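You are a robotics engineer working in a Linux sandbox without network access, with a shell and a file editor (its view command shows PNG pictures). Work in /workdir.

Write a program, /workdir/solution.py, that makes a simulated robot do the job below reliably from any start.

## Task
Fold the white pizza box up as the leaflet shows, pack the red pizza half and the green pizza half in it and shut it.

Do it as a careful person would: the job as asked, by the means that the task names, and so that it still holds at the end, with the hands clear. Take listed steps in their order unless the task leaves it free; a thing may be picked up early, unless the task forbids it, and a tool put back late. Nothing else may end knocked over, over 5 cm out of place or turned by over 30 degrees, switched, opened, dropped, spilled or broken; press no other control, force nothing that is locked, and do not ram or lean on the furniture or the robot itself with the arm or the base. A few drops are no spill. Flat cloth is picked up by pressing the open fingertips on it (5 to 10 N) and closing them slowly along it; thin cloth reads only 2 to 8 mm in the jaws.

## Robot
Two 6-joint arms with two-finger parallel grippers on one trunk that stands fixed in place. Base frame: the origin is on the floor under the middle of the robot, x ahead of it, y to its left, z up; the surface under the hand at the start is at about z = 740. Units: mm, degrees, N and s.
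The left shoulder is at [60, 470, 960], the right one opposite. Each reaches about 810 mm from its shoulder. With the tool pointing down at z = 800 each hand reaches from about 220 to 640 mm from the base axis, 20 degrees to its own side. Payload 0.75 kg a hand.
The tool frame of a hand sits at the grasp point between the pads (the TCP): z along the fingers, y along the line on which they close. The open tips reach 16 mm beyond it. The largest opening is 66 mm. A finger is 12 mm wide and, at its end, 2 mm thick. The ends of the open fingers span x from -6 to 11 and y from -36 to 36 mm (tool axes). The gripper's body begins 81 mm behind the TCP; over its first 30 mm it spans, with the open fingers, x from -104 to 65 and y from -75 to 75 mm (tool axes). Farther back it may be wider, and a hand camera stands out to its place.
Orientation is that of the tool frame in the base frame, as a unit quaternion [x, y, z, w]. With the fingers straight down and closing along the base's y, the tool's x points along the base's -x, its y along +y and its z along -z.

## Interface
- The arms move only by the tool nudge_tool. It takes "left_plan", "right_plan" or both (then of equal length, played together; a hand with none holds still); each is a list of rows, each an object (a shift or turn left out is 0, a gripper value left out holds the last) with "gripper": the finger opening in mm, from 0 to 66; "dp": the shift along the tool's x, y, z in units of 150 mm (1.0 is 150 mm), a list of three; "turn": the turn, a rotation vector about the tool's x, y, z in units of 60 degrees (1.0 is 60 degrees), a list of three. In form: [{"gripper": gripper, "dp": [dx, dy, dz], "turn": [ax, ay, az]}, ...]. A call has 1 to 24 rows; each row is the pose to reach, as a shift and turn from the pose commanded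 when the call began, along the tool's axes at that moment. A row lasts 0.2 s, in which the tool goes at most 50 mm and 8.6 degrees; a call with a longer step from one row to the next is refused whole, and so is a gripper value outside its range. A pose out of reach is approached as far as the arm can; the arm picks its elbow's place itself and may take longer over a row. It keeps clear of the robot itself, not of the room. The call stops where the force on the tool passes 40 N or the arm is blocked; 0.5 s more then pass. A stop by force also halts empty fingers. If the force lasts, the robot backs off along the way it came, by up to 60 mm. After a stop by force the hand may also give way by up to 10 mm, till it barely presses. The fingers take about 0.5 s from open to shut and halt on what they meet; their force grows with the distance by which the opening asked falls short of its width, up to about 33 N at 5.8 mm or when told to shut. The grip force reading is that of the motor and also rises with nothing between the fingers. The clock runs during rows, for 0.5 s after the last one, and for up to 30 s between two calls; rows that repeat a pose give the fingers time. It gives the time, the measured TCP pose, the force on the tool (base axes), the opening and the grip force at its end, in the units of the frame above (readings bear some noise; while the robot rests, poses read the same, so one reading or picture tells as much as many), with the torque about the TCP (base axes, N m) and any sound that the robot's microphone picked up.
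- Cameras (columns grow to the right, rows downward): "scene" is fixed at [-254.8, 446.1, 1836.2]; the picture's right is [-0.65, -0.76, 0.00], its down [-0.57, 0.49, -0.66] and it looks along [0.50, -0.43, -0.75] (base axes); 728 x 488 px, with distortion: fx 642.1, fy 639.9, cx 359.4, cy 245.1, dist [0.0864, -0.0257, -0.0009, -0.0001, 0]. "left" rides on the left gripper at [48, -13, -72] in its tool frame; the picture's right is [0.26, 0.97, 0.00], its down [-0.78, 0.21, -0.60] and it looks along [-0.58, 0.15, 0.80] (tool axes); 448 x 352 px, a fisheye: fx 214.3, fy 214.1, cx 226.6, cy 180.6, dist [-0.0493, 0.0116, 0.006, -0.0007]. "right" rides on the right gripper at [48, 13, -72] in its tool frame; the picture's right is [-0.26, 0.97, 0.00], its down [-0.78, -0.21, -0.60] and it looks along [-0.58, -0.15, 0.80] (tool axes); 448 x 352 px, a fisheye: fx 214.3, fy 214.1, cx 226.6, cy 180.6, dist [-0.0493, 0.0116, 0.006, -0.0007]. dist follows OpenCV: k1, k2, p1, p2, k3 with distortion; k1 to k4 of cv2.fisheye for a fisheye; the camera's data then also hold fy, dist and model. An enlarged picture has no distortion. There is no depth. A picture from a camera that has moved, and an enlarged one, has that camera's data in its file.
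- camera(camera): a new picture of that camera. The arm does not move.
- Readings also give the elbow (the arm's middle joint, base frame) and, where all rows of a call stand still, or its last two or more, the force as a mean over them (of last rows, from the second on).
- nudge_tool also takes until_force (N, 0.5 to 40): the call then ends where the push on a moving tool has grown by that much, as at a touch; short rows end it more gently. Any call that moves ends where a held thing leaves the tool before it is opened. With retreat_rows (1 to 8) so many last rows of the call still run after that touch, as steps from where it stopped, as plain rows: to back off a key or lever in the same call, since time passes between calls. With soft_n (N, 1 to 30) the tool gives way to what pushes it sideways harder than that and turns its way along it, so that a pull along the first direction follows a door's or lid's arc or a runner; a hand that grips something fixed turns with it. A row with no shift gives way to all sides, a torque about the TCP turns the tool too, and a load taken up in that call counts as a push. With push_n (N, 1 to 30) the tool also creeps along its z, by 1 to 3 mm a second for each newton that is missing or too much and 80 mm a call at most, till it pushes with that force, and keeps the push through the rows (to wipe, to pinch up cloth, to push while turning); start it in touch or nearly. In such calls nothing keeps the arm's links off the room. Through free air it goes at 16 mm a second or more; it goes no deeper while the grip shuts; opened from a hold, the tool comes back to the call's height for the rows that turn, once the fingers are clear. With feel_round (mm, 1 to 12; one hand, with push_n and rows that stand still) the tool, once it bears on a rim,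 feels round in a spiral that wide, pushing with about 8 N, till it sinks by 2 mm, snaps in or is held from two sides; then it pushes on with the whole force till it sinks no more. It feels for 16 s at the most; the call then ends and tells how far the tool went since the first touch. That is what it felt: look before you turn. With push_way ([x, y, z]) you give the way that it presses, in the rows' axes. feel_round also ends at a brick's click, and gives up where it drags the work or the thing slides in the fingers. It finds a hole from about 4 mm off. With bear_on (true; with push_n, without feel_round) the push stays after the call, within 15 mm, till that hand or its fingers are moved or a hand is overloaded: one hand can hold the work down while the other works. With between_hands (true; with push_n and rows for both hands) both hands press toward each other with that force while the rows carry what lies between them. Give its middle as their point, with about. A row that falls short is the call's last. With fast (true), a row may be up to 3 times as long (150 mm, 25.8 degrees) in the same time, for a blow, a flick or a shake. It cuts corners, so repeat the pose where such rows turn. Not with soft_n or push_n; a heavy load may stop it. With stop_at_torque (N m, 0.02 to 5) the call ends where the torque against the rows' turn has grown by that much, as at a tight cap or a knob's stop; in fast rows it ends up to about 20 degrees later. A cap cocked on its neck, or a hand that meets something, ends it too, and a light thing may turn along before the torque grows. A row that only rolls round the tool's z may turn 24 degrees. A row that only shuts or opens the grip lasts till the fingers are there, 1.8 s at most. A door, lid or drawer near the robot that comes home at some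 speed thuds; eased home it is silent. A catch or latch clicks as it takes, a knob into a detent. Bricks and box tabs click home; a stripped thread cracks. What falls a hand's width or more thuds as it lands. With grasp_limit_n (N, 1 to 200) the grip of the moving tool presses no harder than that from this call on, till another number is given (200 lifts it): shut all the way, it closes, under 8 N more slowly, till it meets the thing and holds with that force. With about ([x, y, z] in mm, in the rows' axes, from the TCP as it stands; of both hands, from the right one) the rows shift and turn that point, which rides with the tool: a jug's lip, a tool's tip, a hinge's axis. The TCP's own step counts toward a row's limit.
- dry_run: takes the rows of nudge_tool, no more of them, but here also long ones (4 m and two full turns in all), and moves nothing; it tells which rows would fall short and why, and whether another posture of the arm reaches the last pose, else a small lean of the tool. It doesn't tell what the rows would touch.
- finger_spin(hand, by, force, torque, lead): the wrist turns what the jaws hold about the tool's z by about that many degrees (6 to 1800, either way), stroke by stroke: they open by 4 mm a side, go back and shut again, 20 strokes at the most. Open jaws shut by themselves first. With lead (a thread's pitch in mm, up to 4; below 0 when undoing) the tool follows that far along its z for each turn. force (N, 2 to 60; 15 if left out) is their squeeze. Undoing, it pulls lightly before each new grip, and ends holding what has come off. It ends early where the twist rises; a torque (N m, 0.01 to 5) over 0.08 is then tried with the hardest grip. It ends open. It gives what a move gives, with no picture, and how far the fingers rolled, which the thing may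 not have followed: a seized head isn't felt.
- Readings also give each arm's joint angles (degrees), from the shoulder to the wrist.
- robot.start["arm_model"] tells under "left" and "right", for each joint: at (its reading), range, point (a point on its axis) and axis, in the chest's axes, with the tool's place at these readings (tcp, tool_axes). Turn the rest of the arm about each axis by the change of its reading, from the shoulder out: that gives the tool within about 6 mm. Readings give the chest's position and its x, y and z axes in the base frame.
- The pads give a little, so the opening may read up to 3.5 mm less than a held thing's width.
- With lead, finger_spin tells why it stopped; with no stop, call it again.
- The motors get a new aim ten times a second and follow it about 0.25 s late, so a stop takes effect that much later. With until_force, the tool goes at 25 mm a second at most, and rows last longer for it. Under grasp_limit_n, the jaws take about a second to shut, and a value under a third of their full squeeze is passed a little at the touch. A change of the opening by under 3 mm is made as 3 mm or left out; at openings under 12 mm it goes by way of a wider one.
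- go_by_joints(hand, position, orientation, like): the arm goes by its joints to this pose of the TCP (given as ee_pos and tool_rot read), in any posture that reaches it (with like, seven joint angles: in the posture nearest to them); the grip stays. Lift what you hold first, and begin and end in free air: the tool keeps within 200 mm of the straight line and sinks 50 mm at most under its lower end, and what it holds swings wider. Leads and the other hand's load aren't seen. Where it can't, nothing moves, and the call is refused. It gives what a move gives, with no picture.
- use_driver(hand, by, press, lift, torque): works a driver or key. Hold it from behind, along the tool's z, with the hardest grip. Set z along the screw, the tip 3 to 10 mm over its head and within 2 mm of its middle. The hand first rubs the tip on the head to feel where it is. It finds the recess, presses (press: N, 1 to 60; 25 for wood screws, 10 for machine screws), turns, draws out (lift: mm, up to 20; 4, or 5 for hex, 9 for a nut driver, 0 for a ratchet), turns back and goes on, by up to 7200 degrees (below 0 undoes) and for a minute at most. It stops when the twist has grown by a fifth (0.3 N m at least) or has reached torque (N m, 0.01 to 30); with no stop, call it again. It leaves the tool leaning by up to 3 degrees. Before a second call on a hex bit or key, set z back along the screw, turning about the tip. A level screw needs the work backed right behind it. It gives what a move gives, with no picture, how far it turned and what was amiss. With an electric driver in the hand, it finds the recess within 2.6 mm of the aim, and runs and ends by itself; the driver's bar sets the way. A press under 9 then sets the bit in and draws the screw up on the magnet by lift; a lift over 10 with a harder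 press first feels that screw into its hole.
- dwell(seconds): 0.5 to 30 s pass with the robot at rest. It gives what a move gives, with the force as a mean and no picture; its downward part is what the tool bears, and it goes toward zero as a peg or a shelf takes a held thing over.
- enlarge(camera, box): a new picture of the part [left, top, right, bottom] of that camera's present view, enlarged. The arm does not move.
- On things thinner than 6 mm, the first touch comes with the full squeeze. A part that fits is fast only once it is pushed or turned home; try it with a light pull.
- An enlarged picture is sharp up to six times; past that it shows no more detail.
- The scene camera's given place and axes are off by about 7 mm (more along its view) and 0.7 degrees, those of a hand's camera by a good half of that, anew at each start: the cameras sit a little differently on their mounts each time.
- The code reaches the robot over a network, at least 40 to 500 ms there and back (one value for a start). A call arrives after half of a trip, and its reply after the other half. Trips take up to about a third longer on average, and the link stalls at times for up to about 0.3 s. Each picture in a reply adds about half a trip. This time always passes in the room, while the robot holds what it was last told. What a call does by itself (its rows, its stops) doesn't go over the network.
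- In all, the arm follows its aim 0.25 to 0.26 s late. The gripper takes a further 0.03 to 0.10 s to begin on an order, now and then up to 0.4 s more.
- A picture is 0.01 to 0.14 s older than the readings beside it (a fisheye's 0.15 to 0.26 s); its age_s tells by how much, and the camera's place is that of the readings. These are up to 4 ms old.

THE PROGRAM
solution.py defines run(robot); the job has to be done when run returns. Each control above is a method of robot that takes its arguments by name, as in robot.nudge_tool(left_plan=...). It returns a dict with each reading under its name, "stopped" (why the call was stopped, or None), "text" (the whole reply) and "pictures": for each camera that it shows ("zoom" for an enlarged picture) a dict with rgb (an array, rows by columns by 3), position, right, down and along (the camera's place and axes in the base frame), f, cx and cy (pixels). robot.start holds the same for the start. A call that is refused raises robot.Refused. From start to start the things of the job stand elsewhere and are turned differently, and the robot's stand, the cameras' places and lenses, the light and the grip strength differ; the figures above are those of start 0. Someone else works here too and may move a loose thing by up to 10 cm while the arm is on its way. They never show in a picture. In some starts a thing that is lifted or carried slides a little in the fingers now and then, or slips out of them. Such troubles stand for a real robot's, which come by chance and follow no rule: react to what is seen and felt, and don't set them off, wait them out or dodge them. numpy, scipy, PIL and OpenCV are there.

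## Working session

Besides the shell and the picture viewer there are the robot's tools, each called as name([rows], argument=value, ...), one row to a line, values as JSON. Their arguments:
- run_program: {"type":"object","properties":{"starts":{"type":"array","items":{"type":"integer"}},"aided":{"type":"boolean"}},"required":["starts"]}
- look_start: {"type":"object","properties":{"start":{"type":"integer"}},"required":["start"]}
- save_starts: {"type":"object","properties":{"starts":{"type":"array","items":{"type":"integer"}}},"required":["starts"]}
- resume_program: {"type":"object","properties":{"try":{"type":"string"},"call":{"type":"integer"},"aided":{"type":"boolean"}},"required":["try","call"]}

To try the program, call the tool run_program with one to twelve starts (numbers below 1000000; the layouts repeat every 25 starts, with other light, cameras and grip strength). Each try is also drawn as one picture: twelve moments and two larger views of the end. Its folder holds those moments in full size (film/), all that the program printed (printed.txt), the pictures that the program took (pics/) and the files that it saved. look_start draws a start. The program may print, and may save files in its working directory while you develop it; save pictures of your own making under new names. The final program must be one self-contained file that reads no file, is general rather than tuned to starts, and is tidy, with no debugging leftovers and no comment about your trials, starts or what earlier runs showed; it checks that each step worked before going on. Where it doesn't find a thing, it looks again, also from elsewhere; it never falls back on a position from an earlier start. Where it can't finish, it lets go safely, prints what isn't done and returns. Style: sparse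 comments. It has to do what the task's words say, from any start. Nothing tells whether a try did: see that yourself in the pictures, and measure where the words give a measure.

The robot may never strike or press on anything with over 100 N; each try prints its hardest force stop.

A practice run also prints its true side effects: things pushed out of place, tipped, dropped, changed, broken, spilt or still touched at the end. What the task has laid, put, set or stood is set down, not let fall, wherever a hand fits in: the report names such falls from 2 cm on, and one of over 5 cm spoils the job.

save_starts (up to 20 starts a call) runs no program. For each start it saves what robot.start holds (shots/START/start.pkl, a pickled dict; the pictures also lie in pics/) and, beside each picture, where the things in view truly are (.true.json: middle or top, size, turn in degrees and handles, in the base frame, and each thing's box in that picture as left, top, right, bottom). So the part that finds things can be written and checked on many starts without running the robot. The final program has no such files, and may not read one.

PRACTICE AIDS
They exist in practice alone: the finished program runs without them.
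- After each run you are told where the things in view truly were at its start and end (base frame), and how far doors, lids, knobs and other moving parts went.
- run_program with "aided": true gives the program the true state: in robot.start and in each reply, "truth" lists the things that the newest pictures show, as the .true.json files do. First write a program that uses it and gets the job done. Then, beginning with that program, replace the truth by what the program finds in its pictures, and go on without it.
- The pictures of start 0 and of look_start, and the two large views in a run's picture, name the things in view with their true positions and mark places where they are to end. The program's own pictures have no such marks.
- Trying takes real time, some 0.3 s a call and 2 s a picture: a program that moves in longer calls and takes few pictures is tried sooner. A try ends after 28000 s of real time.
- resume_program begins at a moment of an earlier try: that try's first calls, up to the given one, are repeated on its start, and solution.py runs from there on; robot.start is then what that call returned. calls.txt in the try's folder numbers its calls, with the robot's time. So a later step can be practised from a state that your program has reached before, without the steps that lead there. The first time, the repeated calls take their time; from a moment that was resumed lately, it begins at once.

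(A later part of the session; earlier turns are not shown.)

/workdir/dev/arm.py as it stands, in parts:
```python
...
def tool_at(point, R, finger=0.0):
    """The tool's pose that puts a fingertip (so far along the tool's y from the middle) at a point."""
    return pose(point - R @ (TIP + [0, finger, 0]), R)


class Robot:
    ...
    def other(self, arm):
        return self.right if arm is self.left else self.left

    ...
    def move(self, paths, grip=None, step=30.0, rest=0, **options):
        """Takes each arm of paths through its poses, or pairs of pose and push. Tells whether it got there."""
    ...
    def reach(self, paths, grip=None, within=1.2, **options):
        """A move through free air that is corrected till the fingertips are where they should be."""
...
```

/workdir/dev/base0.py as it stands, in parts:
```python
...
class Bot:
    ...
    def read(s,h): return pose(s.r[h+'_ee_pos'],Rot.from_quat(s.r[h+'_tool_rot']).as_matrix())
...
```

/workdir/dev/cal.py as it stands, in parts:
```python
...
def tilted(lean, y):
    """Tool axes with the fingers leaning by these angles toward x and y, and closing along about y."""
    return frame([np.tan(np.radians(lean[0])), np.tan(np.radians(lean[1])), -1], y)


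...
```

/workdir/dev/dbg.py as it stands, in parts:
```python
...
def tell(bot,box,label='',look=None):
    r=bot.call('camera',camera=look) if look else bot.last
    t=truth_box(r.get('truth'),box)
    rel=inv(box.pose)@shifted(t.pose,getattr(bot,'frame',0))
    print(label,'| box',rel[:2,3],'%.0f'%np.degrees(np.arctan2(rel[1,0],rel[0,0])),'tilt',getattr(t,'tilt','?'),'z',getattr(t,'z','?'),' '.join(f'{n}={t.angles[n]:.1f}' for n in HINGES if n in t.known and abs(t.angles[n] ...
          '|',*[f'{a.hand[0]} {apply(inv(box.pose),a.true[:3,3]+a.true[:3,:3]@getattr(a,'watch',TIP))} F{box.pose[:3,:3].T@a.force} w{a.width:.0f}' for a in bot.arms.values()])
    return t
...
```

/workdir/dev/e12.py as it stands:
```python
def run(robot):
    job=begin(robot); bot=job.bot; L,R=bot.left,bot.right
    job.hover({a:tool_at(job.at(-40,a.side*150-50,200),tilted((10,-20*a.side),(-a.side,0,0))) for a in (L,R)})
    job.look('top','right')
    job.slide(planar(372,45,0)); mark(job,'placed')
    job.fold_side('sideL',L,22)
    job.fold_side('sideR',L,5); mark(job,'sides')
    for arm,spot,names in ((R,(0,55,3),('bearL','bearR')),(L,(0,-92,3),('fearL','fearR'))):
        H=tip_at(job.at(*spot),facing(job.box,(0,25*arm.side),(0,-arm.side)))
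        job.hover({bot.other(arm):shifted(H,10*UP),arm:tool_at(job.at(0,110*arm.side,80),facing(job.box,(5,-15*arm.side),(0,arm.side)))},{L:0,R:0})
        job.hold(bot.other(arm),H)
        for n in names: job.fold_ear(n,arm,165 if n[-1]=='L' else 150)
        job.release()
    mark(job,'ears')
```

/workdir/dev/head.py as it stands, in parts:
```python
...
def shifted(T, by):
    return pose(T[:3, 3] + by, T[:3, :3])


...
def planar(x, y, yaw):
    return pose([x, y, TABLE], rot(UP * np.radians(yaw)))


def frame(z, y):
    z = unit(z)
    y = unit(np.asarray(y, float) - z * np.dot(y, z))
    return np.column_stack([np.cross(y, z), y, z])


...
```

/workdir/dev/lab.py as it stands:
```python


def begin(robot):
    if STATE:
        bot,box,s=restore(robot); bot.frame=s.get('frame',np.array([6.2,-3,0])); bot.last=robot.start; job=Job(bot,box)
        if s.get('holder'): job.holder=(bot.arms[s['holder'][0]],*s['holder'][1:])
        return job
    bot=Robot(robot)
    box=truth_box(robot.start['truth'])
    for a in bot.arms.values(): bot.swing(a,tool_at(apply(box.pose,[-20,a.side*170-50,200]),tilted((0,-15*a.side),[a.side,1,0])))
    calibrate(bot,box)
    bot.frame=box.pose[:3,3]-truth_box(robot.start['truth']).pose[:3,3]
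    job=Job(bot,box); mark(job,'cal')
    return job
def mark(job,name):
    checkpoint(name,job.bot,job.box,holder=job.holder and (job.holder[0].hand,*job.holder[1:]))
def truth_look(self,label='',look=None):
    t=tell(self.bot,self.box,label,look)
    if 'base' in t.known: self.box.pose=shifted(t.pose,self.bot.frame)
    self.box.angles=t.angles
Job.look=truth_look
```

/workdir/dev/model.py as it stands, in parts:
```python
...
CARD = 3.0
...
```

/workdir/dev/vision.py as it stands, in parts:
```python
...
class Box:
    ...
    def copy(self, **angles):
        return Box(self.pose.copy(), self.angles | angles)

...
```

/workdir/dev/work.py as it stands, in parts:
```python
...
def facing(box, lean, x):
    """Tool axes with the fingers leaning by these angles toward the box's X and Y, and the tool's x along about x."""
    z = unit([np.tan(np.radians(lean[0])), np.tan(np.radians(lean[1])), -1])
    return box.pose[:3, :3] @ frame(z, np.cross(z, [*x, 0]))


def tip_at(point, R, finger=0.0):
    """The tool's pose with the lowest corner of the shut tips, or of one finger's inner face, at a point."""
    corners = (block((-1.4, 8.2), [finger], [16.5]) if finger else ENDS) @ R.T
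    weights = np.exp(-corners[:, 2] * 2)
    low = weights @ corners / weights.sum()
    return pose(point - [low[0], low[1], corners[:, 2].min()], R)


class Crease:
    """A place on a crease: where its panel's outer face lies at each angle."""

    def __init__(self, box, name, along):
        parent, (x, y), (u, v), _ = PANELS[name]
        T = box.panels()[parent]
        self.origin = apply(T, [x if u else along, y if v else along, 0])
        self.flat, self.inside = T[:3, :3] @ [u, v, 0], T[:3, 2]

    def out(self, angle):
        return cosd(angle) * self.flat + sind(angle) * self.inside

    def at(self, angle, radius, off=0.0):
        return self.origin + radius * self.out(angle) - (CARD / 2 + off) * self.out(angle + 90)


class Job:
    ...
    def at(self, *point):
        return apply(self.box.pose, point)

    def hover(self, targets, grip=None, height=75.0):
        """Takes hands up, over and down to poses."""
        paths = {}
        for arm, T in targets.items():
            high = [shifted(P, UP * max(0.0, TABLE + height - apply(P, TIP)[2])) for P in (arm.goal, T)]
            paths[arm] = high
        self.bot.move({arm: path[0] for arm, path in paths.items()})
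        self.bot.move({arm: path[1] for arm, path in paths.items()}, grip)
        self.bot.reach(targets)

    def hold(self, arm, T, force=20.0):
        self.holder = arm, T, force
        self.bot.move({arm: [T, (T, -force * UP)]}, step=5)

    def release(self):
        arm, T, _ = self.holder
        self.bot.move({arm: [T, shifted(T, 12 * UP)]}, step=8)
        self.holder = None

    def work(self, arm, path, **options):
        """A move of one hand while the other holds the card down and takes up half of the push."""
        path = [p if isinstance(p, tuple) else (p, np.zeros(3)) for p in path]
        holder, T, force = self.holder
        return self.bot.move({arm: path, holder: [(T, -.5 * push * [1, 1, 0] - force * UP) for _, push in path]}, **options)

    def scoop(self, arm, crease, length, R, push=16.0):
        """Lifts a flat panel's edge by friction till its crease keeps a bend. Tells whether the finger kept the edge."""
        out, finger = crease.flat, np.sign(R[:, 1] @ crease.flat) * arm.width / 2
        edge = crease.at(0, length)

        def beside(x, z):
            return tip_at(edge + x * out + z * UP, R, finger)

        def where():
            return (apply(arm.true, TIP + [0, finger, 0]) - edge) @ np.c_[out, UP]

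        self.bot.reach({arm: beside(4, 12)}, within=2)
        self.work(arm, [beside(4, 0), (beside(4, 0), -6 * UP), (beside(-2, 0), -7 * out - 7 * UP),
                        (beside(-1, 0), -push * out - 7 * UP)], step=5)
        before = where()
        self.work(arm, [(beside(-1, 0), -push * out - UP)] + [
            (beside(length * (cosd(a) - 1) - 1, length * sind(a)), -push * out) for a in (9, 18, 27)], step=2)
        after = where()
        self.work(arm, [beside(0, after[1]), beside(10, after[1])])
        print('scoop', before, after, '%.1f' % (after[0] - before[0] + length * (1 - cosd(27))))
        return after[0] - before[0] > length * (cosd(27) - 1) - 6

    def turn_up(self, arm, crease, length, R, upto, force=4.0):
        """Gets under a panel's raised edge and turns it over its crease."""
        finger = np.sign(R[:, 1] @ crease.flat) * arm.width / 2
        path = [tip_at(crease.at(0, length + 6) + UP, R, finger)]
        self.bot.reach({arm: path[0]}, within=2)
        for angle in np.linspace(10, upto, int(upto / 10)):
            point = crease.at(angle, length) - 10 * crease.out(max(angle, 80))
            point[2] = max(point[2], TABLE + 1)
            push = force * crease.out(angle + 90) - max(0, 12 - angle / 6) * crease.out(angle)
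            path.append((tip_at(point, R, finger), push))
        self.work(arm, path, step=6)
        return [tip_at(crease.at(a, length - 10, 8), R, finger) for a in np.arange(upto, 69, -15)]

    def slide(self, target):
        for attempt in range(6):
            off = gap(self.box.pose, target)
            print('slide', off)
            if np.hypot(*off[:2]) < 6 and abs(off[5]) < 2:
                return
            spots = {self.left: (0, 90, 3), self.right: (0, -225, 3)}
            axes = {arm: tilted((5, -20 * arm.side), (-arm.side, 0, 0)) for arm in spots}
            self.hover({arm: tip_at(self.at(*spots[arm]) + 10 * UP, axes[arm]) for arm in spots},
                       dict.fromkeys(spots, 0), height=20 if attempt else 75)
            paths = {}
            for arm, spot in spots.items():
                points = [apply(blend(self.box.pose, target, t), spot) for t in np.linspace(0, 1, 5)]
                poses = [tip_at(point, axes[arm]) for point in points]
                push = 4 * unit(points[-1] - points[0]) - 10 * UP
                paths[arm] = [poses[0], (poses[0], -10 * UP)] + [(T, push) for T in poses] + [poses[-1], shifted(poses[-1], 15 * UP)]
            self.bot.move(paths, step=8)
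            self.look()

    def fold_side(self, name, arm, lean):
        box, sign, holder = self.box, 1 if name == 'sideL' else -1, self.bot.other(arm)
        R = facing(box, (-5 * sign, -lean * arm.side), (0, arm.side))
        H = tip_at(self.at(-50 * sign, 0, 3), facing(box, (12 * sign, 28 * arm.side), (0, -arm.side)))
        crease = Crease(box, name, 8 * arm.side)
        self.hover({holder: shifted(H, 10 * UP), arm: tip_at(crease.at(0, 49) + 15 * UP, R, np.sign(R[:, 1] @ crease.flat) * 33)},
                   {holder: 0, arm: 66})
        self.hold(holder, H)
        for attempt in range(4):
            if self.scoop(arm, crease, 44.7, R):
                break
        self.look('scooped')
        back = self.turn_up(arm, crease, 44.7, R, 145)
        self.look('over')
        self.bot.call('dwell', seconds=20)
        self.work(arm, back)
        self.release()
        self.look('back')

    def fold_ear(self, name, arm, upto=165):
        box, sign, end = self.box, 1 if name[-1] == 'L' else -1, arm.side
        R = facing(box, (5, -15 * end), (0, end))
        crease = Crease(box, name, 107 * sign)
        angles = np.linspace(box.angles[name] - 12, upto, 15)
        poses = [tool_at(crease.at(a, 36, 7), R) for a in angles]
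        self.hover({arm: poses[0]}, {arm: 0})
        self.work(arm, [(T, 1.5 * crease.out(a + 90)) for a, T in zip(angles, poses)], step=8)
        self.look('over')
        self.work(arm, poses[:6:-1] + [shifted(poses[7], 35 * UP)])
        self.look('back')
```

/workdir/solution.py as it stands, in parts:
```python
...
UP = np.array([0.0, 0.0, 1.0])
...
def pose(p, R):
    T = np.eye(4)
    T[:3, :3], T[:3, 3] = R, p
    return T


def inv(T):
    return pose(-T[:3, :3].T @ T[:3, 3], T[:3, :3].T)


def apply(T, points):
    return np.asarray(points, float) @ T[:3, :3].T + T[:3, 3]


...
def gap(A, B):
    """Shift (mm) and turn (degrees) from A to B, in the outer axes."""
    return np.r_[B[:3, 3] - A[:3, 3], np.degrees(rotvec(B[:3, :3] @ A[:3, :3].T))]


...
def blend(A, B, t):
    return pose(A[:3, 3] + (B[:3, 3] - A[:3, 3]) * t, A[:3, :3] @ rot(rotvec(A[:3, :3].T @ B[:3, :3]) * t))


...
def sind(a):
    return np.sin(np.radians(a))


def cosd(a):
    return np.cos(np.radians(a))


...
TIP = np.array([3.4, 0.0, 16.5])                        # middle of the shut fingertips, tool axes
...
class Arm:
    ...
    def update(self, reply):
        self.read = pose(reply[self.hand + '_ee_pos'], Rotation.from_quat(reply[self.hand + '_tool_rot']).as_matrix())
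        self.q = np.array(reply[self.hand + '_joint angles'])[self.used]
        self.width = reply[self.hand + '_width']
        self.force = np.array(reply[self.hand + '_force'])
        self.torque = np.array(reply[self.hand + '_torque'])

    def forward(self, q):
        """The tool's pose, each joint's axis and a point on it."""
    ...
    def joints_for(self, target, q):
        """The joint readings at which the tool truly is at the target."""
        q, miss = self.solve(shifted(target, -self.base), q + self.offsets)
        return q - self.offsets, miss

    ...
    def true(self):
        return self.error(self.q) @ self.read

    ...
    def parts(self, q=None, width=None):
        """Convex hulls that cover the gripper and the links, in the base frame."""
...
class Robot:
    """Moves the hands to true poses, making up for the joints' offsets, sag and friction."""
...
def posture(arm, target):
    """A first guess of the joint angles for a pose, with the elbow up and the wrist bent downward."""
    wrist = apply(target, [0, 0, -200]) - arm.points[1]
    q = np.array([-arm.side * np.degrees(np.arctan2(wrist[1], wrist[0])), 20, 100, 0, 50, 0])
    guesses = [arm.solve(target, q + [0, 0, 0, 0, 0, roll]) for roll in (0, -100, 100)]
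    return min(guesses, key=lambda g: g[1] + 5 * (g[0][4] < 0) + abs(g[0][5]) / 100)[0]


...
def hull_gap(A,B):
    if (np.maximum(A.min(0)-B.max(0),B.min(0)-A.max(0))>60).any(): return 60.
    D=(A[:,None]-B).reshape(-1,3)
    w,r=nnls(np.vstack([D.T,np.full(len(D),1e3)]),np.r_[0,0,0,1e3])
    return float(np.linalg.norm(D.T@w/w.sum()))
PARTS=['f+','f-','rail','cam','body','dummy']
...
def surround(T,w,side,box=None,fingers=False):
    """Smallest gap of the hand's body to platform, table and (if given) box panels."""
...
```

```bash
cd /workdir && cat > fake.py <<'E'
"""Kinematic dry run of solution.py (needs an embedded checkpoint)."""
import sys,types,traceback
g={}; exec(compile(open('/workdir/solution.py').read(),'solution.py','exec'),g); globals().update(g)
def where():
    return '<'.join(f'{f.name}:{f.lineno}' for f in traceback.extract_stack()[::-1] if f.filename=='solution.py' and f.name not in('reach','work','hover','checked_move'))[:70]
def fmove(self,paths,grip=None,step=30.,rest=0,**o):
    paths={a:[p if isinstance(p,tuple) else (p,np.zeros(3)) for p in (v if isinstance(v,list) else [v])] for a,v in paths.items()}
    worst=(99,); notes=set()
    for a,w in (grip or {}).items(): a.width=w
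    for k in range(max(map(len,paths.values()))):
        A={a:p[min(k,len(p)-1)] for a,p in paths.items()}
        n=int(max(max(np.linalg.norm(gap(a.goal,A[a][0])[:3])/25,np.linalg.norm(gap(a.goal,A[a][0])[3:])/8) for a in paths))+1
        for t in np.arange(1,n+1)/n:
            for a in paths:
                T=blend(a.goal,A[a][0],t); q,miss=a.joints_for(T,a.q); a.q=q; a.read=a.aim=a.forward(q)[0]
                if miss>3: notes.add(f'{a.hand} MISS q={q.round()}') if not any('MISS' in s for s in notes) else 0
                if abs(q[4])<14: notes.add(f'{a.hand} q5 small')
                if q[2]<22: notes.add(f'{a.hand} stretched')
                if abs(q[5])>165 or abs(q[3])>165: notes.add(f'{a.hand} roll limit')
                worst=min(worst,surround(T,a.width,a.side,JOB[0].box if JOB else None))
            if k%2==0 or t<1 or k==max(map(len,paths.values()))-1:
                hl,hr=self.left.parts(),self.right.parts()
                worst=min(worst,min((hull_gap(x,y),(PARTS+['up','fore'])[i],(PARTS+['up','fore'])[j]) for i,x in enumerate(hl) for j,y in enumerate(hr)))
        for a in paths: a.goal,a.push=A[a][0],np.asarray(A[a][1],float)
    if worst[0]<8: notes.add('gap %.0f %s-%s'%worst)
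    if notes: print('  **',where(),*notes)
    return True
JOB=[]
Robot.move=fmove
Robot.reach=lambda self,paths,grip=None,**k:fmove(self,paths,grip)
def fswing(self,arm,T):
    arm.q,miss=arm.joints_for(T,posture(arm,T)); arm.goal=T; arm.read=arm.aim=arm.forward(arm.q)[0]
    if miss>3: print('  ** swing miss',where())
Robot.swing=fswing
Robot.call=lambda self,name,**k:dict(text='',stopped=None,clock=0)
def flook(self,*a,**k): JOB[:]=[self]
Job.look=flook
def fslide(self,target):
    self.box.pose=target
if hasattr(Job,'slide') and 'slide' not in sys.argv: Job.slide=fslide
_init=Job.__init__
def init(self,*a,**k): _init(self,*a,**k); JOB[:]=[self]
Job.__init__=init
g['mark']=lambda job,name:print('mark',name); g['print']=lambda *a,**k:None
g['tell']=lambda bot,box,*a,**k:box
g['FAKE']=True
g['run'](types.SimpleNamespace(start={}))
E
sed -i 's/axes = {arm: tilted((5, -20 \* arm.side), (-arm.side, 0, 0))/axes = {arm: tilted((5, -20 * arm.side), (arm.side, 0, 0))/' dev/work.py
sed -i 's/(10,-20\*a.side),(-a.side,0,0)/(10,-20*a.side),(a.side,0,0)/' dev/e12.py
python3 - <<'E'
s=open('/workdir/dev/work.py').read()
s=s.replace("""        self.release()
        self.look('back')
""","""        self.release()
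        box.angles[name] = 77
        self.look('back')
""").replace("""35 * UP)])
        self.look('back')""","""35 * UP)])
        box.angles[name] = 85
        self.look('back')""")
open('/workdir/dev/work.py','w').write(s)
E
./mk @009/cal work dbg lab e12; time python3 fake.py
```

```text
009_start9 [['18', '25.0', 's', 'dwell']]
mark placed
  ** turn_up:785<fold_side:819<run:938 gap 6 f--f-
  ** fold_side:812<run:939 gap 0 body-dummy
  ** turn_up:785<fold_side:819<run:939 gap 0 f+-rail
  ** fold_side:822<run:939 gap 0 f+-rail
  ** release:744<fold_side:823<run:939 gap 7 f+-rail
mark sides
  ** run:942 gap 3 rail-rail
  ** run:942 gap 0 dummy-dummy
  ** fold_ear:834<run:944 gap 0 dummy-dummy
  ** fold_ear:836<run:944 gap 0 dummy-dummy
  ** fold_ear:834<run:944 gap 6 dummy-dummy
  ** fold_ear:836<run:944 gap 6 dummy-dummy
mark ears
real	0m1.649s
user	0m1.748s
sys	0m0.040s
```

```bash
cd /workdir && python3 - <<'E'
s=open('/workdir/dev/work.py').read()
s=s.replace("""    def hold(self, arm, T, force=20.0):
        self.holder = arm, T, force
""","""    def home(self, *arms):
        self.hover({arm: tool_at(self.at(-10, arm.side * 130 - 30, 95), facing(self.box, (5, -22 * arm.side), (0, arm.side)))
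                    for arm in arms or (self.left, self.right)}, exact=False)

    def hold(self, arm, spot, lean, force=20.0):
        T = tip_at(self.at(*spot, CARD), facing(self.box, lean, (0, arm.side)))
        self.hover({arm: shifted(T, 10 * UP)}, {arm: 0})
        self.holder = arm, T, force
""").replace("height=75.0):","height=75.0, exact=True):").replace("        self.bot.reach(targets)\n","        if exact:\n            self.bot.reach(targets)\n")
a=s.index("        H = tip_at(self.at(-50"); b=s.index("        for attempt in range(4):")
s=s[:a]+"""        crease = Crease(box, name, -8 * arm.side)
        self.hold(holder, (-50 * sign, -20 * arm.side), (12 * sign, 28 * arm.side))
        self.hover({arm: tip_at(crease.at(0, 49) + 15 * UP, R, np.sign(R[:, 1] @ crease.flat) * 33)}, {arm: 66})
"""+s[b:]
s=s.replace("back = self.turn_up(arm, crease, 44.7, R, 145)","back = self.turn_up(arm, Crease(box, name, 30 * arm.side), 44.7, R, 145)")
s=s.replace("        box.angles[name] = 77\n","        self.home()\n        box.angles[name] = 77\n")
s=s.replace("R = facing(box, (5, -15 * end), (0, end))","R = facing(box, (5, -22 * end), (0, end))")
open('/workdir/dev/work.py','w').write(s)
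E
cat > dev/e12.py <<'E'
def run(robot):
    job=begin(robot); bot=job.bot; L,R=bot.left,bot.right
    job.hover({a:tool_at(job.at(-40,a.side*150-50,200),tilted((10,-20*a.side),(a.side,0,0))) for a in (L,R)})
    job.look('top','right')
    job.slide(planar(375,45,0)); job.home(); mark(job,'placed')
    job.fold_side('sideL',L,22)
    job.fold_side('sideR',L,12); mark(job,'sides')
    for arm,spot,names in ((R,(0,55),('bearL','bearR')),(L,(0,-92),('fearL','fearR'))):
        job.hold(bot.other(arm),spot,(0,30*arm.side))
        for n in names: job.fold_ear(n,arm,165 if n[-1]=='L' else 150)
        job.release(); job.home()
    mark(job,'ears')
E
./mk @009/cal work dbg lab e12; time python3 fake.py
```

```text
009_start9 [['18', '25.0', 's', 'dwell']]
mark placed
mark sides
  ** fold_ear:840<run:948 gap 6 dummy-dummy
  ** fold_ear:842<run:948 gap 6 dummy-dummy
mark ears
real	0m1.887s
user	0m2.046s
sys	0m0.040s
```

resume_program(try="009_start9", call=18, aided=true)

```text
start 9: the program ran to its end; ended at 247 s after 119 calls; force stops 0; side effects: none; picture: runs/028_start9/film.png
truly, at the start (base frame, mm): white pizza box middle [383.0, 38.0, 741.0], turned 174.0 degrees; red pizza half middle [574.0, 71.0, 756.0], turned 92.0 degrees; white pizza box inside top [383.0, 36.0, 743.0], turned 174.0 degrees; green pizza half middle [576.0, -19.0, 756.0], turned -88.0 degrees; white pizza box lid middle [364.0, -139.0, 741.0], turned to 0.0 degrees (shut 90.0, open 0.0); white pizza box lid flap middle [355.0, -221.0, 741.0], turned to 0.0 degrees (shut 90.0, open 0.0); white pizza box left lid wing middle [452.0, -152.0, 741.0], turned to 0.0 degrees (shut 90.0, open 0.0); white pizza box right front ear middle [295.0, 142.0, 741.0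], turned to -0.0 degrees (shut 90.0, open 0.0); white pizza box right lid wing middle [275.0, -132.0, 741.0], turned to 0.0 degrees (shut 90.0, open 0.0); white pizza box back wall middle [373.0, -53.0, 741.0], turned to -0.0 degrees (shut 90.0, open 0.0); white pizza box front wall middle [393.0, 129.0, 741.0], turned to -0.0 degrees (shut 90.0, open 0.0); white pizza box wall top middle [396.0, 155.0, 741.0], turned to -0.0 degrees (shut 90.0, open 0.0); white pizza box right side middle [284.0, 49.0, 741.0], turned to -0.0 degrees (shut 90.0, open 0.0); white pizza box inner wall middle [399.0, 180.0, 741.0], turned to 0.0 degrees (shut 90.0, open 0.0); white pizza box left back ear middle [471.0, -63.0, 741.0], turned to 0.0 degrees (shut 90.0, open 0.0); white pizza box right back ear middle [275.0, -42.0, 741.0], turned to 0.0 degrees (shut 90.0, open 0.0)
truly, at the end (base frame, mm): white pizza box middle [370.0, 56.0, 742.0], turned -177.0 degrees; red pizza half middle [574.0, 71.0, 756.0], turned 92.0 degrees; white pizza box inside top [370.0, 54.0, 743.0], turned -177.0 degrees; green pizza half middle [576.0, -19.0, 756.0], turned -88.0 degrees; white pizza box right front ear middle [311.0, 125.0, 771.0], turned to 78.4 degrees (shut 90.0, open 0.0); white pizza box lid middle [378.0, -122.0, 742.0], turned to 0.2 degrees (shut 90.0, open 0.0); white pizza box front wall middle [365.0, 147.0, 742.0], turned to 0.0 degrees (shut 90.0, open 0.0); white pizza box wall top middle [364.0, 173.0, 742.0], turned to 0.1 degrees (shut 90.0, open 0.0); white pizza box inner wall middle [363.0, 199.0, 742.0], turned to -0.0 degrees (shut 90.0, open 0.0); white pizza box back wall middle [374.0, -36.0, 742.0], turned to -0.0 degrees (shut 90.0, open 0.0); white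 pizza box right back ear middle [314.0, -19.0, 770.0], turned to 75.8 degrees (shut 90.0, open 0.0); white pizza box right lid wing middle [289.0, -129.0, 742.0], turned to 0.0 degrees (shut 90.0, open 0.0); white pizza box lid flap middle [382.0, -204.0, 742.0], turned to 0.0 degrees (shut 90.0, open 0.0); white pizza box left lid wing middle [467.0, -121.0, 742.0], turned to 0.0 degrees (shut 90.0, open 0.0); white pizza box right side middle [287.0, 52.0, 763.0], turned to 74.9 degrees (shut 90.0, open 0.0); white pizza box left front ear middle [464.0, 155.0, 742.0], turned to -0.0 degrees (shut 90.0, open 0.0)
truly, parts that move: white pizza box lid turns from 90 (shut) to 0 (open) degrees: 0 at the start, -0.1 to 0.2 on the way, 0.2 at the end; white pizza box lid flap turns from 90 (shut) to 0 (open) degrees: 0 at the start, 0 to 0 on the way, 0 at the end; white pizza box left lid wing turns from 90 (shut) to 0 (open) degrees: 0 at the start, 0 to 0 on the way, 0 at the end; white pizza box right front ear turns from 90 (shut) to 0 (open) degrees: -0 at the start, -9.5 to 153.5 on the way, 78.4 at the end; white pizza box right lid wing turns from 90 (shut) to 0 (open) degrees: 0 at the start, 0 to 0 on the way, 0 at the end; white pizza box back wall turns from 90 (shut) to 0 (open) degrees: -0 at the start, -0 to 0.7 on the way, -0 at the end; white pizza box front wall turns from 90 (shut) to 0 (open) degrees: -0 at the start, -0 to -0 on the way, 0 at the end; white pizza box wall top turns from 90 (shut) to 0 (open) degrees: -0 at the start, -0 to 0.1 on the way, 0.1 at the end
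[-21.9  94.7  18.2] F[ 4.2 -1.8 -6. ] w0 r [   5.3 -211.3   19.3] F[ 0.3  0.3 -5. ] w0
slide [-5.2  2.   0.   0.   0.   3. ]
 | box [-3.1  1.8] 2 tilt 0 z 742.0  | l [-5.3 86.3 21.5] F[ 5.6 -3.8 -5.1] w0 r [   5.6 -217.3   19.1] F[ 2.9  1.7 -5.1] w0
slide [-2.2  0.   0.   0.   0.   1. ]
scoop [1.4 1.3] [-3.1 13.5] 0.3
scooped | box [-1.  2.] 1 tilt 0 z 741.0 sideL=0.4 | l [ 97.7 -11.6  17. ] F[-11.6   8.4   2.4] w66 r [-49.4 -15.2   5.9] F[-0.7 -5.1 29.7] w0
over | box [-3.  4.] 3 tilt 0 z 741.0 sideL=0.8 | l [ 8.2 26.2 19.2] F[ 3.6 -3.   0. ] w66 r [-50.3 -15.    5.8] F[-1.1 -3.4 28.7] w0
back | box [0.1 1. ] -0 tilt 0 z 742.0  | l [-9.4 99.1 94.6] F[ 5.4 -4.2 -2.6] w66 r [  -8.1 -160.9   93.7] F[ 7.6  6.4 -2.4] w0
scoop [0.2 0.1] [-4.8 21.3] -0.1
scooped | box [ 1.  -0.1] -0 tilt 0 z 741.0 sideL=0.8 sideR=8.7 | l [-98.5 -13.3  24.9] F[ 4.5 -7.9 -4.8] w66 r [ 50.5 -16.2   4.9] F[-2.  -2.3 18.7] w0
over | box [0. 0.] -0 tilt 0 z 741.0 sideL=0.8 sideR=137.6 fearR=-4.8 bearR=-4.8 | l [-17.6  24.   29.3] F[-9.2  8.9  8.7] w66 r [ 49.8 -16.2   4.9] F[ 0.1  0.4 18.4] w0
back | box [-0.1 -1. ] -0 tilt 0 z 742.0 sideR=82.8 fearR=-0.9 bearR=-0.9 | l [-9.4 99.9 95.3] F[ 5.4 -4.7 -1.2] w66 r [  -9.9 -160.7   92.9] F[ 6.3  6.2 -3. ] w0
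over | box [0. 0.] -0 tilt 0 z 741.0 sideR=82.8 fearR=-0.9 bearR=-0.9 | l [-0.  50.4  4.9] F[ 2.  -1.  18.7] w0 r [100.6 -38.2   4.2] F[-13.6 -12.5   2.9] w0
back | box [0. 0.] -0 tilt 0 z 741.0 sideR=82.8 fearR=-0.9 | l [-0.1 50.4  4.9] F[ 3.9 -1.8 16.3] w0 r [102.5 -90.1  51.8] F[ 0.2 -0.7 -4.5] w0
over | box [0. 0.] -0 tilt 0 z 741.0 sideR=77.6 fearR=-0.9 bearR=148.7 | l [-0.1 50.4  5. ] F[-1.6  0.2 14.4] w0 r [-59.2 -39.9  33.7] F[-4.2 -8.5  2.9] w0
back | box [0. 0.] -0 tilt 0 z 741.0 sideR=77.3 fearR=-0.9 bearR=75.8 | l [-0.1 50.4  4.9] F[ 3.1 -4.9 15.8] w0 r [-48.5 -88.   69. ] F[ 0.8  1.4 -4. ] w0
over | box [2.1 1.9] -0 tilt 0 z 741.0 sideR=77.3 bearR=75.8 | l [100.9  34.2   9.2] F[-6.8  6.1  3.1] w0 r [  1.1 -88.    5. ] F[-1.7 -2.5 24.2] w0
back | box [0. 0.] -0 tilt 0 z 741.0 sideR=77.3 bearR=75.8 | l [100.7  80.5  58.2] F[ 0.9 -1.3 -4.1] w0 r [ -0.9 -90.    5.1] F[ 3.6  1.  20.3] w0
over | box [0. 0.] -0 tilt 1 z 742.0 back=0.7 sideR=76.3 fearR=153.5 bearL=1.4 bearR=75.8 | l [-63.8  39.4  34.4] F[-3.1  6.9  3. ] w0 r [ -0.9 -89.8   4.9] F[ 0.6 -0.4 18.5] w0
back | box [0. 0.] -0 tilt 0 z 741.0 sideR=74.9 fearR=78.5 bearL=1.4 bearR=75.8 | l [-55.3  86.8  71.6] F[-0.3 -0.9 -4.9] w0 r [ -1.  -89.9   5.1] F[ 5.9  4.8 18.7] w0
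```

```bash
cd /workdir
python3 - <<'E'
s=open('/workdir/dev/work.py').read()
a=s.index("        self.work(arm, [(beside(-1, 0), -push * out - UP)] + ["); b=s.index("    def turn_up")
s=s[:a]+"""        path, angle = [(beside(-1, 0), -push * out - UP)], 0
        while angle < 60:
            path += [(beside(length * (cosd(a) - 1) - 1, length * sind(a)), -push * out + 2 * UP) for a in (angle + 4, angle + 8)]
            angle += 8
            if angle < 24:
                continue
            self.work(arm, path, step=2)
            path, (x, z) = [], where()
            slip = before[0] - x - length + np.sqrt(max(length ** 2 - z ** 2, 0))
            print('scoop', before, angle, '%.1f %.1f slip %.1f' % (x, z, slip))
            if slip > 5 or z > length * sind(26):
                break
        self.work(arm, [beside(0, z), beside(10, z)])
        return slip < 5

"""+s[b:]
open('/workdir/dev/work.py','w').write(s)
s=open('/workdir/dev/dbg.py').read()
s=s.replace("""'|',*[f'{a.hand[0]} {apply(inv(box.pose),a.true[:3,3]+a.true[:3,:3]@getattr(a,'watch',TIP))} F{box.pose[:3,:3].T@a.force} w{a.width:.0f}' for a in bot.arms.values()])""",
"""*([f'| {a.hand[0]} {apply(inv(box.pose),a.tip)} F{(box.pose[:3,:3].T@a.force).round()} w{a.width:.0f}' for a in bot.arms.values()] if label[-1:]=='+' else []),bot.heard)
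    bot.heard=''""").replace("'tilt',getattr(t,'tilt','?'),'z',getattr(t,'z','?'),","*(['tilt',t.tilt,'z',t.z] if getattr(t,'tilt',0) else []),").replace("abs(t.angles[n])>.25","abs(t.angles[n])>.9 and (abs(t.angles[n]-box.angles[n])>.6 or label[:1]=='!')")
open('/workdir/dev/dbg.py','w').write(s)
E
cat > dev/e12.py <<'E'
def run(robot):
    job=begin(robot); bot=job.bot; L,R=bot.left,bot.right
    job.look('top','right')
    job.fold_side('sideL',L,22)
    job.fold_side('sideR',L,12); mark(job,'sides')
    for arm,spot,names in ((R,(0,55),('bearL','bearR')),(L,(0,-92),('fearL','fearR'))):
        job.hold(bot.other(arm),spot,(0,30*arm.side))
        for n in names: job.fold_ear(n,arm,160)
        job.release(); job.home()
    mark(job,'ears'); job.look('!','scene')
E
sed -i "s/        box.angles\[name\] = 77/        box.angles[name] = 77 if FAKE else box.angles[name]/; s/        box.angles\[name\] = 85/        box.angles[name] = 85 if FAKE else box.angles[name]/" dev/work.py; echo "FAKE=False" >> dev/lab.py
./mk @028/placed work dbg lab e12; python3 fake.py
```

```text
028_start9 [['39', '50.8', 's', 'dwell']]
mark sides
  ** fold_ear:848<run:956 gap 4 dummy-dummy
  ** fold_ear:850<run:956 gap 4 dummy-dummy
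mark ears
```

resume_program(try="028_start9", call=39, aided=true)

```text
start 9: the program ran to its end; ended at 235 s after 91 calls; force stops 0; side effects: none; picture: runs/029_start9/film.png
truly, at the start (base frame, mm): white pizza box middle [383.0, 38.0, 741.0], turned 174.0 degrees; red pizza half middle [574.0, 71.0, 756.0], turned 92.0 degrees; white pizza box inside top [383.0, 36.0, 743.0], turned 174.0 degrees; green pizza half middle [576.0, -19.0, 756.0], turned -88.0 degrees; white pizza box lid middle [364.0, -139.0, 741.0], turned to 0.0 degrees (shut 90.0, open 0.0); white pizza box lid flap middle [355.0, -221.0, 741.0], turned to 0.0 degrees (shut 90.0, open 0.0); white pizza box left lid wing middle [452.0, -152.0, 741.0], turned to 0.0 degrees (shut 90.0, open 0.0); white pizza box right front ear middle [295.0, 142.0, 741.0], turned to -0.0 degrees (shut 90.0, open 0.0); white pizza box right lid wing middle [275.0, -132.0, 741.0], turned to 0.0 degrees (shut 90.0, open 0.0); white pizza box back wall middle [373.0, -53.0, 741.0], turned to -0.0 degrees (shut 90.0, open 0.0); white pizza box front wall middle [393.0, 129.0, 741.0], turned to -0.0 degrees (shut 90.0, open 0.0); white pizza box wall top middle [396.0, 155.0, 741.0], turned to -0.0 degrees (shut 90.0, open 0.0); white pizza box right side middle [284.0, 49.0, 741.0], turned to -0.0 degrees (shut 90.0, open 0.0); white pizza box inner wall middle [399.0, 180.0, 741.0], turned to 0.0 degrees (shut 90.0, open 0.0); white pizza box left back ear middle [471.0, -63.0, 741.0], turned to 0.0 degrees (shut 90.0, open 0.0); white pizza box right back ear middle [275.0, -42.0, 741.0], turned to 0.0 degrees (shut 90.0, open 0.0)
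truly, at the end (base frame, mm): white pizza box middle [369.0, 53.0, 742.0], turned -178.0 degrees; red pizza half middle [574.0, 71.0, 756.0], turned 92.0 degrees; white pizza box inside top [369.0, 51.0, 743.0], turned -178.0 degrees; green pizza half middle [576.0, -19.0, 756.0], turned -88.0 degrees; white pizza box right front ear middle [310.0, 121.0, 771.0], turned to 81.3 degrees (shut 90.0, open 0.0); white pizza box wall top middle [363.0, 171.0, 742.0], turned to 0.1 degrees (shut 90.0, open 0.0); white pizza box front wall middle [365.0, 145.0, 742.0], turned to 0.4 degrees (shut 90.0, open 0.0); white pizza box left front ear middle [423.0, 127.0, 772.0], turned to 78.3 degrees (shut 90.0, open 0.0); white pizza box lid middle [376.0, -125.0, 742.0], turned to 0.1 degrees (shut 90.0, open 0.0); white pizza box inner wall middle [362.0, 196.0, 742.0], turned to -0.0 degrees (shut 90.0, open 0.0); white pizza box back wall middle [372.0, -39.0, 741.0], turned to -0.0 degrees (shut 90.0, open 0.0); white pizza box right back ear middle [313.0, -19.0, 770.0], turned to 80.1 degrees (shut 90.0, open 0.0); white pizza box right lid wing middle [288.0, -132.0, 742.0], turned to 0.0 degrees (shut 90.0, open 0.0); white pizza box left back ear middle [433.0, -17.0, 771.0], turned to 73.7 degrees (shut 90.0, open 0.0); white pizza box lid flap middle [380.0, -207.0, 742.0], turned to 0.0 degrees (shut 90.0, open 0.0); white pizza box left lid wing middle [465.0, -124.0, 742.0], turned to 0.0 degrees (shut 90.0, open 0.0)
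truly, parts that move: white pizza box lid turns from 90 (shut) to 0 (open) degrees: 0 at the start, -0.1 to 0.1 on the way, 0.1 at the end; white pizza box lid flap turns from 90 (shut) to 0 (open) degrees: 0 at the start, 0 to 0 on the way, 0 at the end; white pizza box left lid wing turns from 90 (shut) to 0 (open) degrees: 0 at the start, 0 to 0 on the way, 0 at the end; white pizza box right front ear turns from 90 (shut) to 0 (open) degrees: -0 at the start, -7.7 to 158.7 on the way, 81.3 at the end; white pizza box right lid wing turns from 90 (shut) to 0 (open) degrees: 0 at the start, 0 to 0 on the way, 0 at the end; white pizza box back wall turns from 90 (shut) to 0 (open) degrees: -0 at the start, -0 to 0.1 on the way, -0 at the end; white pizza box front wall turns from 90 (shut) to 0 (open) degrees: -0 at the start, -0 to 0.4 on the way, 0.4 at the end; white pizza box wall top turns from 90 (shut) to 0 (open) degrees: -0 at the start, -0 to 0.1 on the way, 0.1 at the end
top | box [0. 0.] -0  
scoop [2.4 1.6] 24 -1.5 13.0 slip 2.0
scoop [2.4 1.6] 32 -4.1 20.3 slip 1.6
scooped | box [-0.  2.] 1 sideL=6.6 
over | box [-3.  4.] 2 sideL=134.4 
back | box [0. 0.] -0 fearL=-1.3 bearL=-1.3 
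scoop [-0.1  0.2] 24 -4.5 20.2 slip -0.4
scooped | box [ 1. -0.] 1 sideL=80.0 sideR=7.9 
over | box [0. 0.] -1 sideR=136.6 fearR=-3.3 bearR=-3.3 
back | box [-0. -1.] -0  
  !! close 3 dummy dummy
over | box [-1.  0.] -0 sideL=68.7 sideR=82.3 bearL=144.1 
  !! close 3 dummy dummy
back | box [0. 0.] -0 bearL=73.8 
over | box [0. 0.] -0 sideR=76.1 bearR=156.6 
back | box [0. 0.] -0 sideR=75.3 bearR=80.1 
over | box [0. 0.] -0 sideL=70.2 fearL=152.7 
back | box [0. 0.] -0 fearL=78.3 
over | box [0. 0.] -0 sideR=74.2 fearR=158.7 
back | box [0. 0.] -0 sideR=73.2 fearR=81.3 
! | box [ 1. -0.] -0 fearL=78.3 fearR=81.3 bearL=73.7 bearR=80.1
```

```bash
cd /workdir && cat >> dev/work.py <<'E'

    def raise_front(self):
        box, arm = self.box, self.left
        R = facing(box, (12, -5), (-1, 0))
        crease = Crease(box, 'front', 0)
        self.hold(self.right, (0, 10), (-10, 28))
        self.hover({arm: tip_at(crease.at(0, 99) + 15 * UP, R, 33)}, {arm: 66})
        for attempt in range(4):
            if self.scoop(arm, crease, 95.3, R, 13):
                break
        self.look('scooped')
        back = self.turn_up(arm, crease, 95.3, R, 80, 2.5)
        self.look('over')
        self.work(arm, back + [tip_at(crease.at(a, 85, 12), R, 33) for a in (55, 40)])
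        self.release()
        self.home()
        self.look('back')

    def roll_front(self):
        box, arm = self.box, self.left

        def pressing(front, roll, lean=20, width=66, force=4.0):
            crease = Crease(box.copy(front=front, top=roll / 2), 'inner', 0)
            R = facing(box, (8, -lean), (-1, 0))
            return tool_at(crease.at(roll / 2, 28), R, -width / 2), force * crease.out(roll / 2 + 90)

        self.hold(self.right, (0, -25), (-12, 30))
        self.hover({arm: shifted(pressing(box.angles['front'], 0)[0], 25 * box.pose[:3, 1])}, {arm: 66}, height=100)
        self.work(arm, [pressing(a, 0, force=2) for a in np.linspace(box.angles['front'], 90, 5)], step=8)
        self.look('up+')
        for roll in (30, 60, 90, 115):
            self.work(arm, [pressing(90, roll - 15), pressing(90, roll)], step=6)
            self.look('roll %d+' % roll)
        for roll, lean, width in ((115, 20, 56), (115, 20, 46), (115, 20, 37), (135, 12, 30), (150, 7, 24), (165, 3, 17), (180, 0, 11), (180, 0, 5)):
            self.work(arm, [pressing(90, roll, lean, max(width, 10), 3 * (width > 35))], grip={arm: width}, step=3, rest=2)
            self.look('shut %d+' % width, 'left' if width in (37, 17, 5) else None)
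E
cat > dev/e13.py <<'E'
def run(robot):
    job=begin(robot); bot=job.bot; L,R=bot.left,bot.right
    job.look('top','left')
    job.raise_front(); mark(job,'front')
    job.roll_front()
    bot.move({L:L.goal},grip={L:30},rest=3); job.look('open+')
    job.release(); job.home(); mark(job,'rolled'); job.look('!','left'); job.look('!','right')
E
./mk @029/ears work dbg lab e13; python3 fake.py
```

```text
029_start9 [['129', '235.2', 's', 'dwell']]
  ** hold:745<raise_front:858<run:988 gap 4 dummy-dummy
  ** hold:745<raise_front:858<run:988 gap 7 dummy-dummy
  ** scoop:781<raise_front:861<run:988 gap 4 rail-dummy
  ** scoop:781<raise_front:861<run:988 gap 0 rail-dummy
  ** turn_up:800<raise_front:864<run:988 gap 0 rail-dummy
  ** raise_front:866<run:988 gap 0 rail-dummy
  ** release:751<raise_front:867<run:988 gap 0 rail-dummy
  ** home:740<raise_front:868<run:988 gap 0 rail-dummy
mark front
  ** roll_front:887<run:989 gap 8 rail-dummy
  ** roll_front:887<run:989 gap 0 rail-dummy
  ** roll_front:887<run:989 gap 0 rail-dummy
  ** roll_front:887<run:989 gap 0 rail-dummy
  ** roll_front:887<run:989 gap 3 rail-dummy
  ** roll_front:887<run:989 gap 3 rail-dummy
  ** run:990 gap 3 rail-dummy
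  ** release:751<run:991 gap 3 rail-dummy
mark rolled
```

```bash
cd /workdir && python3 - <<'E'
s=open('/workdir/dev/work.py').read()
s=s.replace("""        self.bot.move({arm: path[1] for arm, path in paths.items()}, grip)
""","""        self.bot.move({arm: crossing(arm, *path) for arm, path in paths.items()}, grip)
""")
s=s.replace("""class Crease:""","""def crossing(arm, A, B):
    \"\"\"Poses from A to B that roll the hand the way its wrist allows.\"\"\"
    home = np.arctan2(*(arm.points[0] - B[:3, 3])[1::-1])
    rolls = [(np.arctan2(-T[0, 1], T[1, 1]) - home + np.pi) % (2 * np.pi) - np.pi for T in (A @ FLIP, B @ FLIP)]
    poses = []
    for t in (.25, .5, .75):
        roll = home + (1 - t) * rolls[0] + t * rolls[1]
        between = (1 - t) * A + t * B
        poses.append(tool_at(apply(between, TIP), frame(between[:3, 2], [np.sin(roll), -np.cos(roll), 0])))
    return poses + [B]


FLIP = np.diag([1.0, -1, -1, 1])


class Crease:""")
s=s.replace("""    def hold(self, arm, spot, lean, force=20.0):
        T = tip_at(self.at(*spot, CARD), facing(self.box, lean, (0, arm.side)))""","""    def hold(self, arm, spot, lean, x=None, force=20.0):
        T = tip_at(self.at(*spot, CARD), facing(self.box, lean, x or (0, arm.side)))""")
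s=s.replace("arm.side * 130 - 30, 95","arm.side * 150 - 20, 95")
a=s.index("    def raise_front")
s=s[:a]+'''    def fold_front(self):
        box, arm = self.box, self.left
        R = facing(box, (12, -5), (-1, 0))
        crease = Crease(box, 'front', 0)
        self.hold(self.right, (0, -15), (-8, 30), (0, 1))
        self.hover({arm: tip_at(crease.at(0, 99) + 15 * UP, R, 33)}, {arm: 66})
        for attempt in range(4):
            if self.scoop(arm, crease, 95.3, R, 13):
                break
        self.look('scooped')

        def pressing(front, roll, lean=20, width=66, force=4.0, radius=28):
            crease = Crease(box.copy(front=front, top=roll / 2), 'inner', 0)
            R = facing(box, (8, -lean), (-1, 0))
            return tool_at(crease.at(roll / 2, radius), R, -width / 2), force * crease.out(roll / 2 + 90)

        R = facing(box, (8, -33), (-1, 0))
        self.hover({arm: tip_at(crease.at(0, 105) + 2 * UP, R)}, {arm: 0}, height=30)
        self.work(arm, [tip_at(crease.at(0, 90) + 2 * UP, R)] + [pressing(a, 0, 33 - a / 7, 0, 2, 32) for a in range(10, 91, 10)], step=8)
        self.look('up+')
        for width in range(11, 67, 11):
            self.work(arm, [pressing(90, 0, 20, width, 2, 32)], grip={arm: width}, step=3)
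        mark(self, 'front')
        for roll in (30, 60, 90, 115):
            self.work(arm, [pressing(90, roll - 15), pressing(90, roll)], step=6)
            self.look('roll %d+' % roll)
        for roll, lean, width in ((115, 20, 56), (115, 20, 46), (115, 20, 37), (135, 12, 30), (150, 7, 24), (165, 3, 17), (180, 0, 11), (180, 0, 5)):
            self.work(arm, [pressing(90, roll, lean, max(width, 10), 3 * (width > 35))], grip={arm: width}, step=3, rest=2)
            self.look('shut %d+' % width, 'left' if width in (37, 17, 5) else None)
'''
open('/workdir/dev/work.py','w').write(s)
E
sed -i "s/    job.raise_front(); mark(job,'front')/    job.home(); job.fold_front()/; /job.roll_front/d" dev/e13.py
./mk @029/ears work dbg lab e13; python3 fake.py
```

```text
029_start9 [['129', '235.2', 's', 'dwell']]
mark front
  ** fold_front:896<run:997 gap 5 rail-cam
  ** fold_front:896<run:997 gap 2 rail-cam
  ** fold_front:896<run:997 gap 1 rail-cam
  ** fold_front:896<run:997 gap 1 rail-cam
  ** run:998 gap 1 rail-cam
  ** release:766<run:999 gap 1 rail-cam
  ** home:755<run:999 gap 1 rail-cam
  ** home:755<run:999 gap 0 rail-cam
mark rolled
```

```bash
cd /workdir && sed -i 's/self.hold(self.right, (0, -15), (-8, 30), (0, 1))/self.hold(self.right, (0, -25), (-10, 31), (0, 1))/' dev/work.py && sed -i "s/    job.release(); job.home(); mark(job,'rolled')/    job.home(L); job.release(); job.home(); mark(job,'rolled')/" dev/e13.py && ./mk @029/ears work dbg lab e13; python3 fake.py
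```

```text
029_start9 [['129', '235.2', 's', 'dwell']]
mark front
  ** fold_front:896<run:997 gap 6 rail-cam
  ** fold_front:896<run:997 gap 5 rail-cam
  ** run:998 gap 5 rail-cam
mark rolled
```

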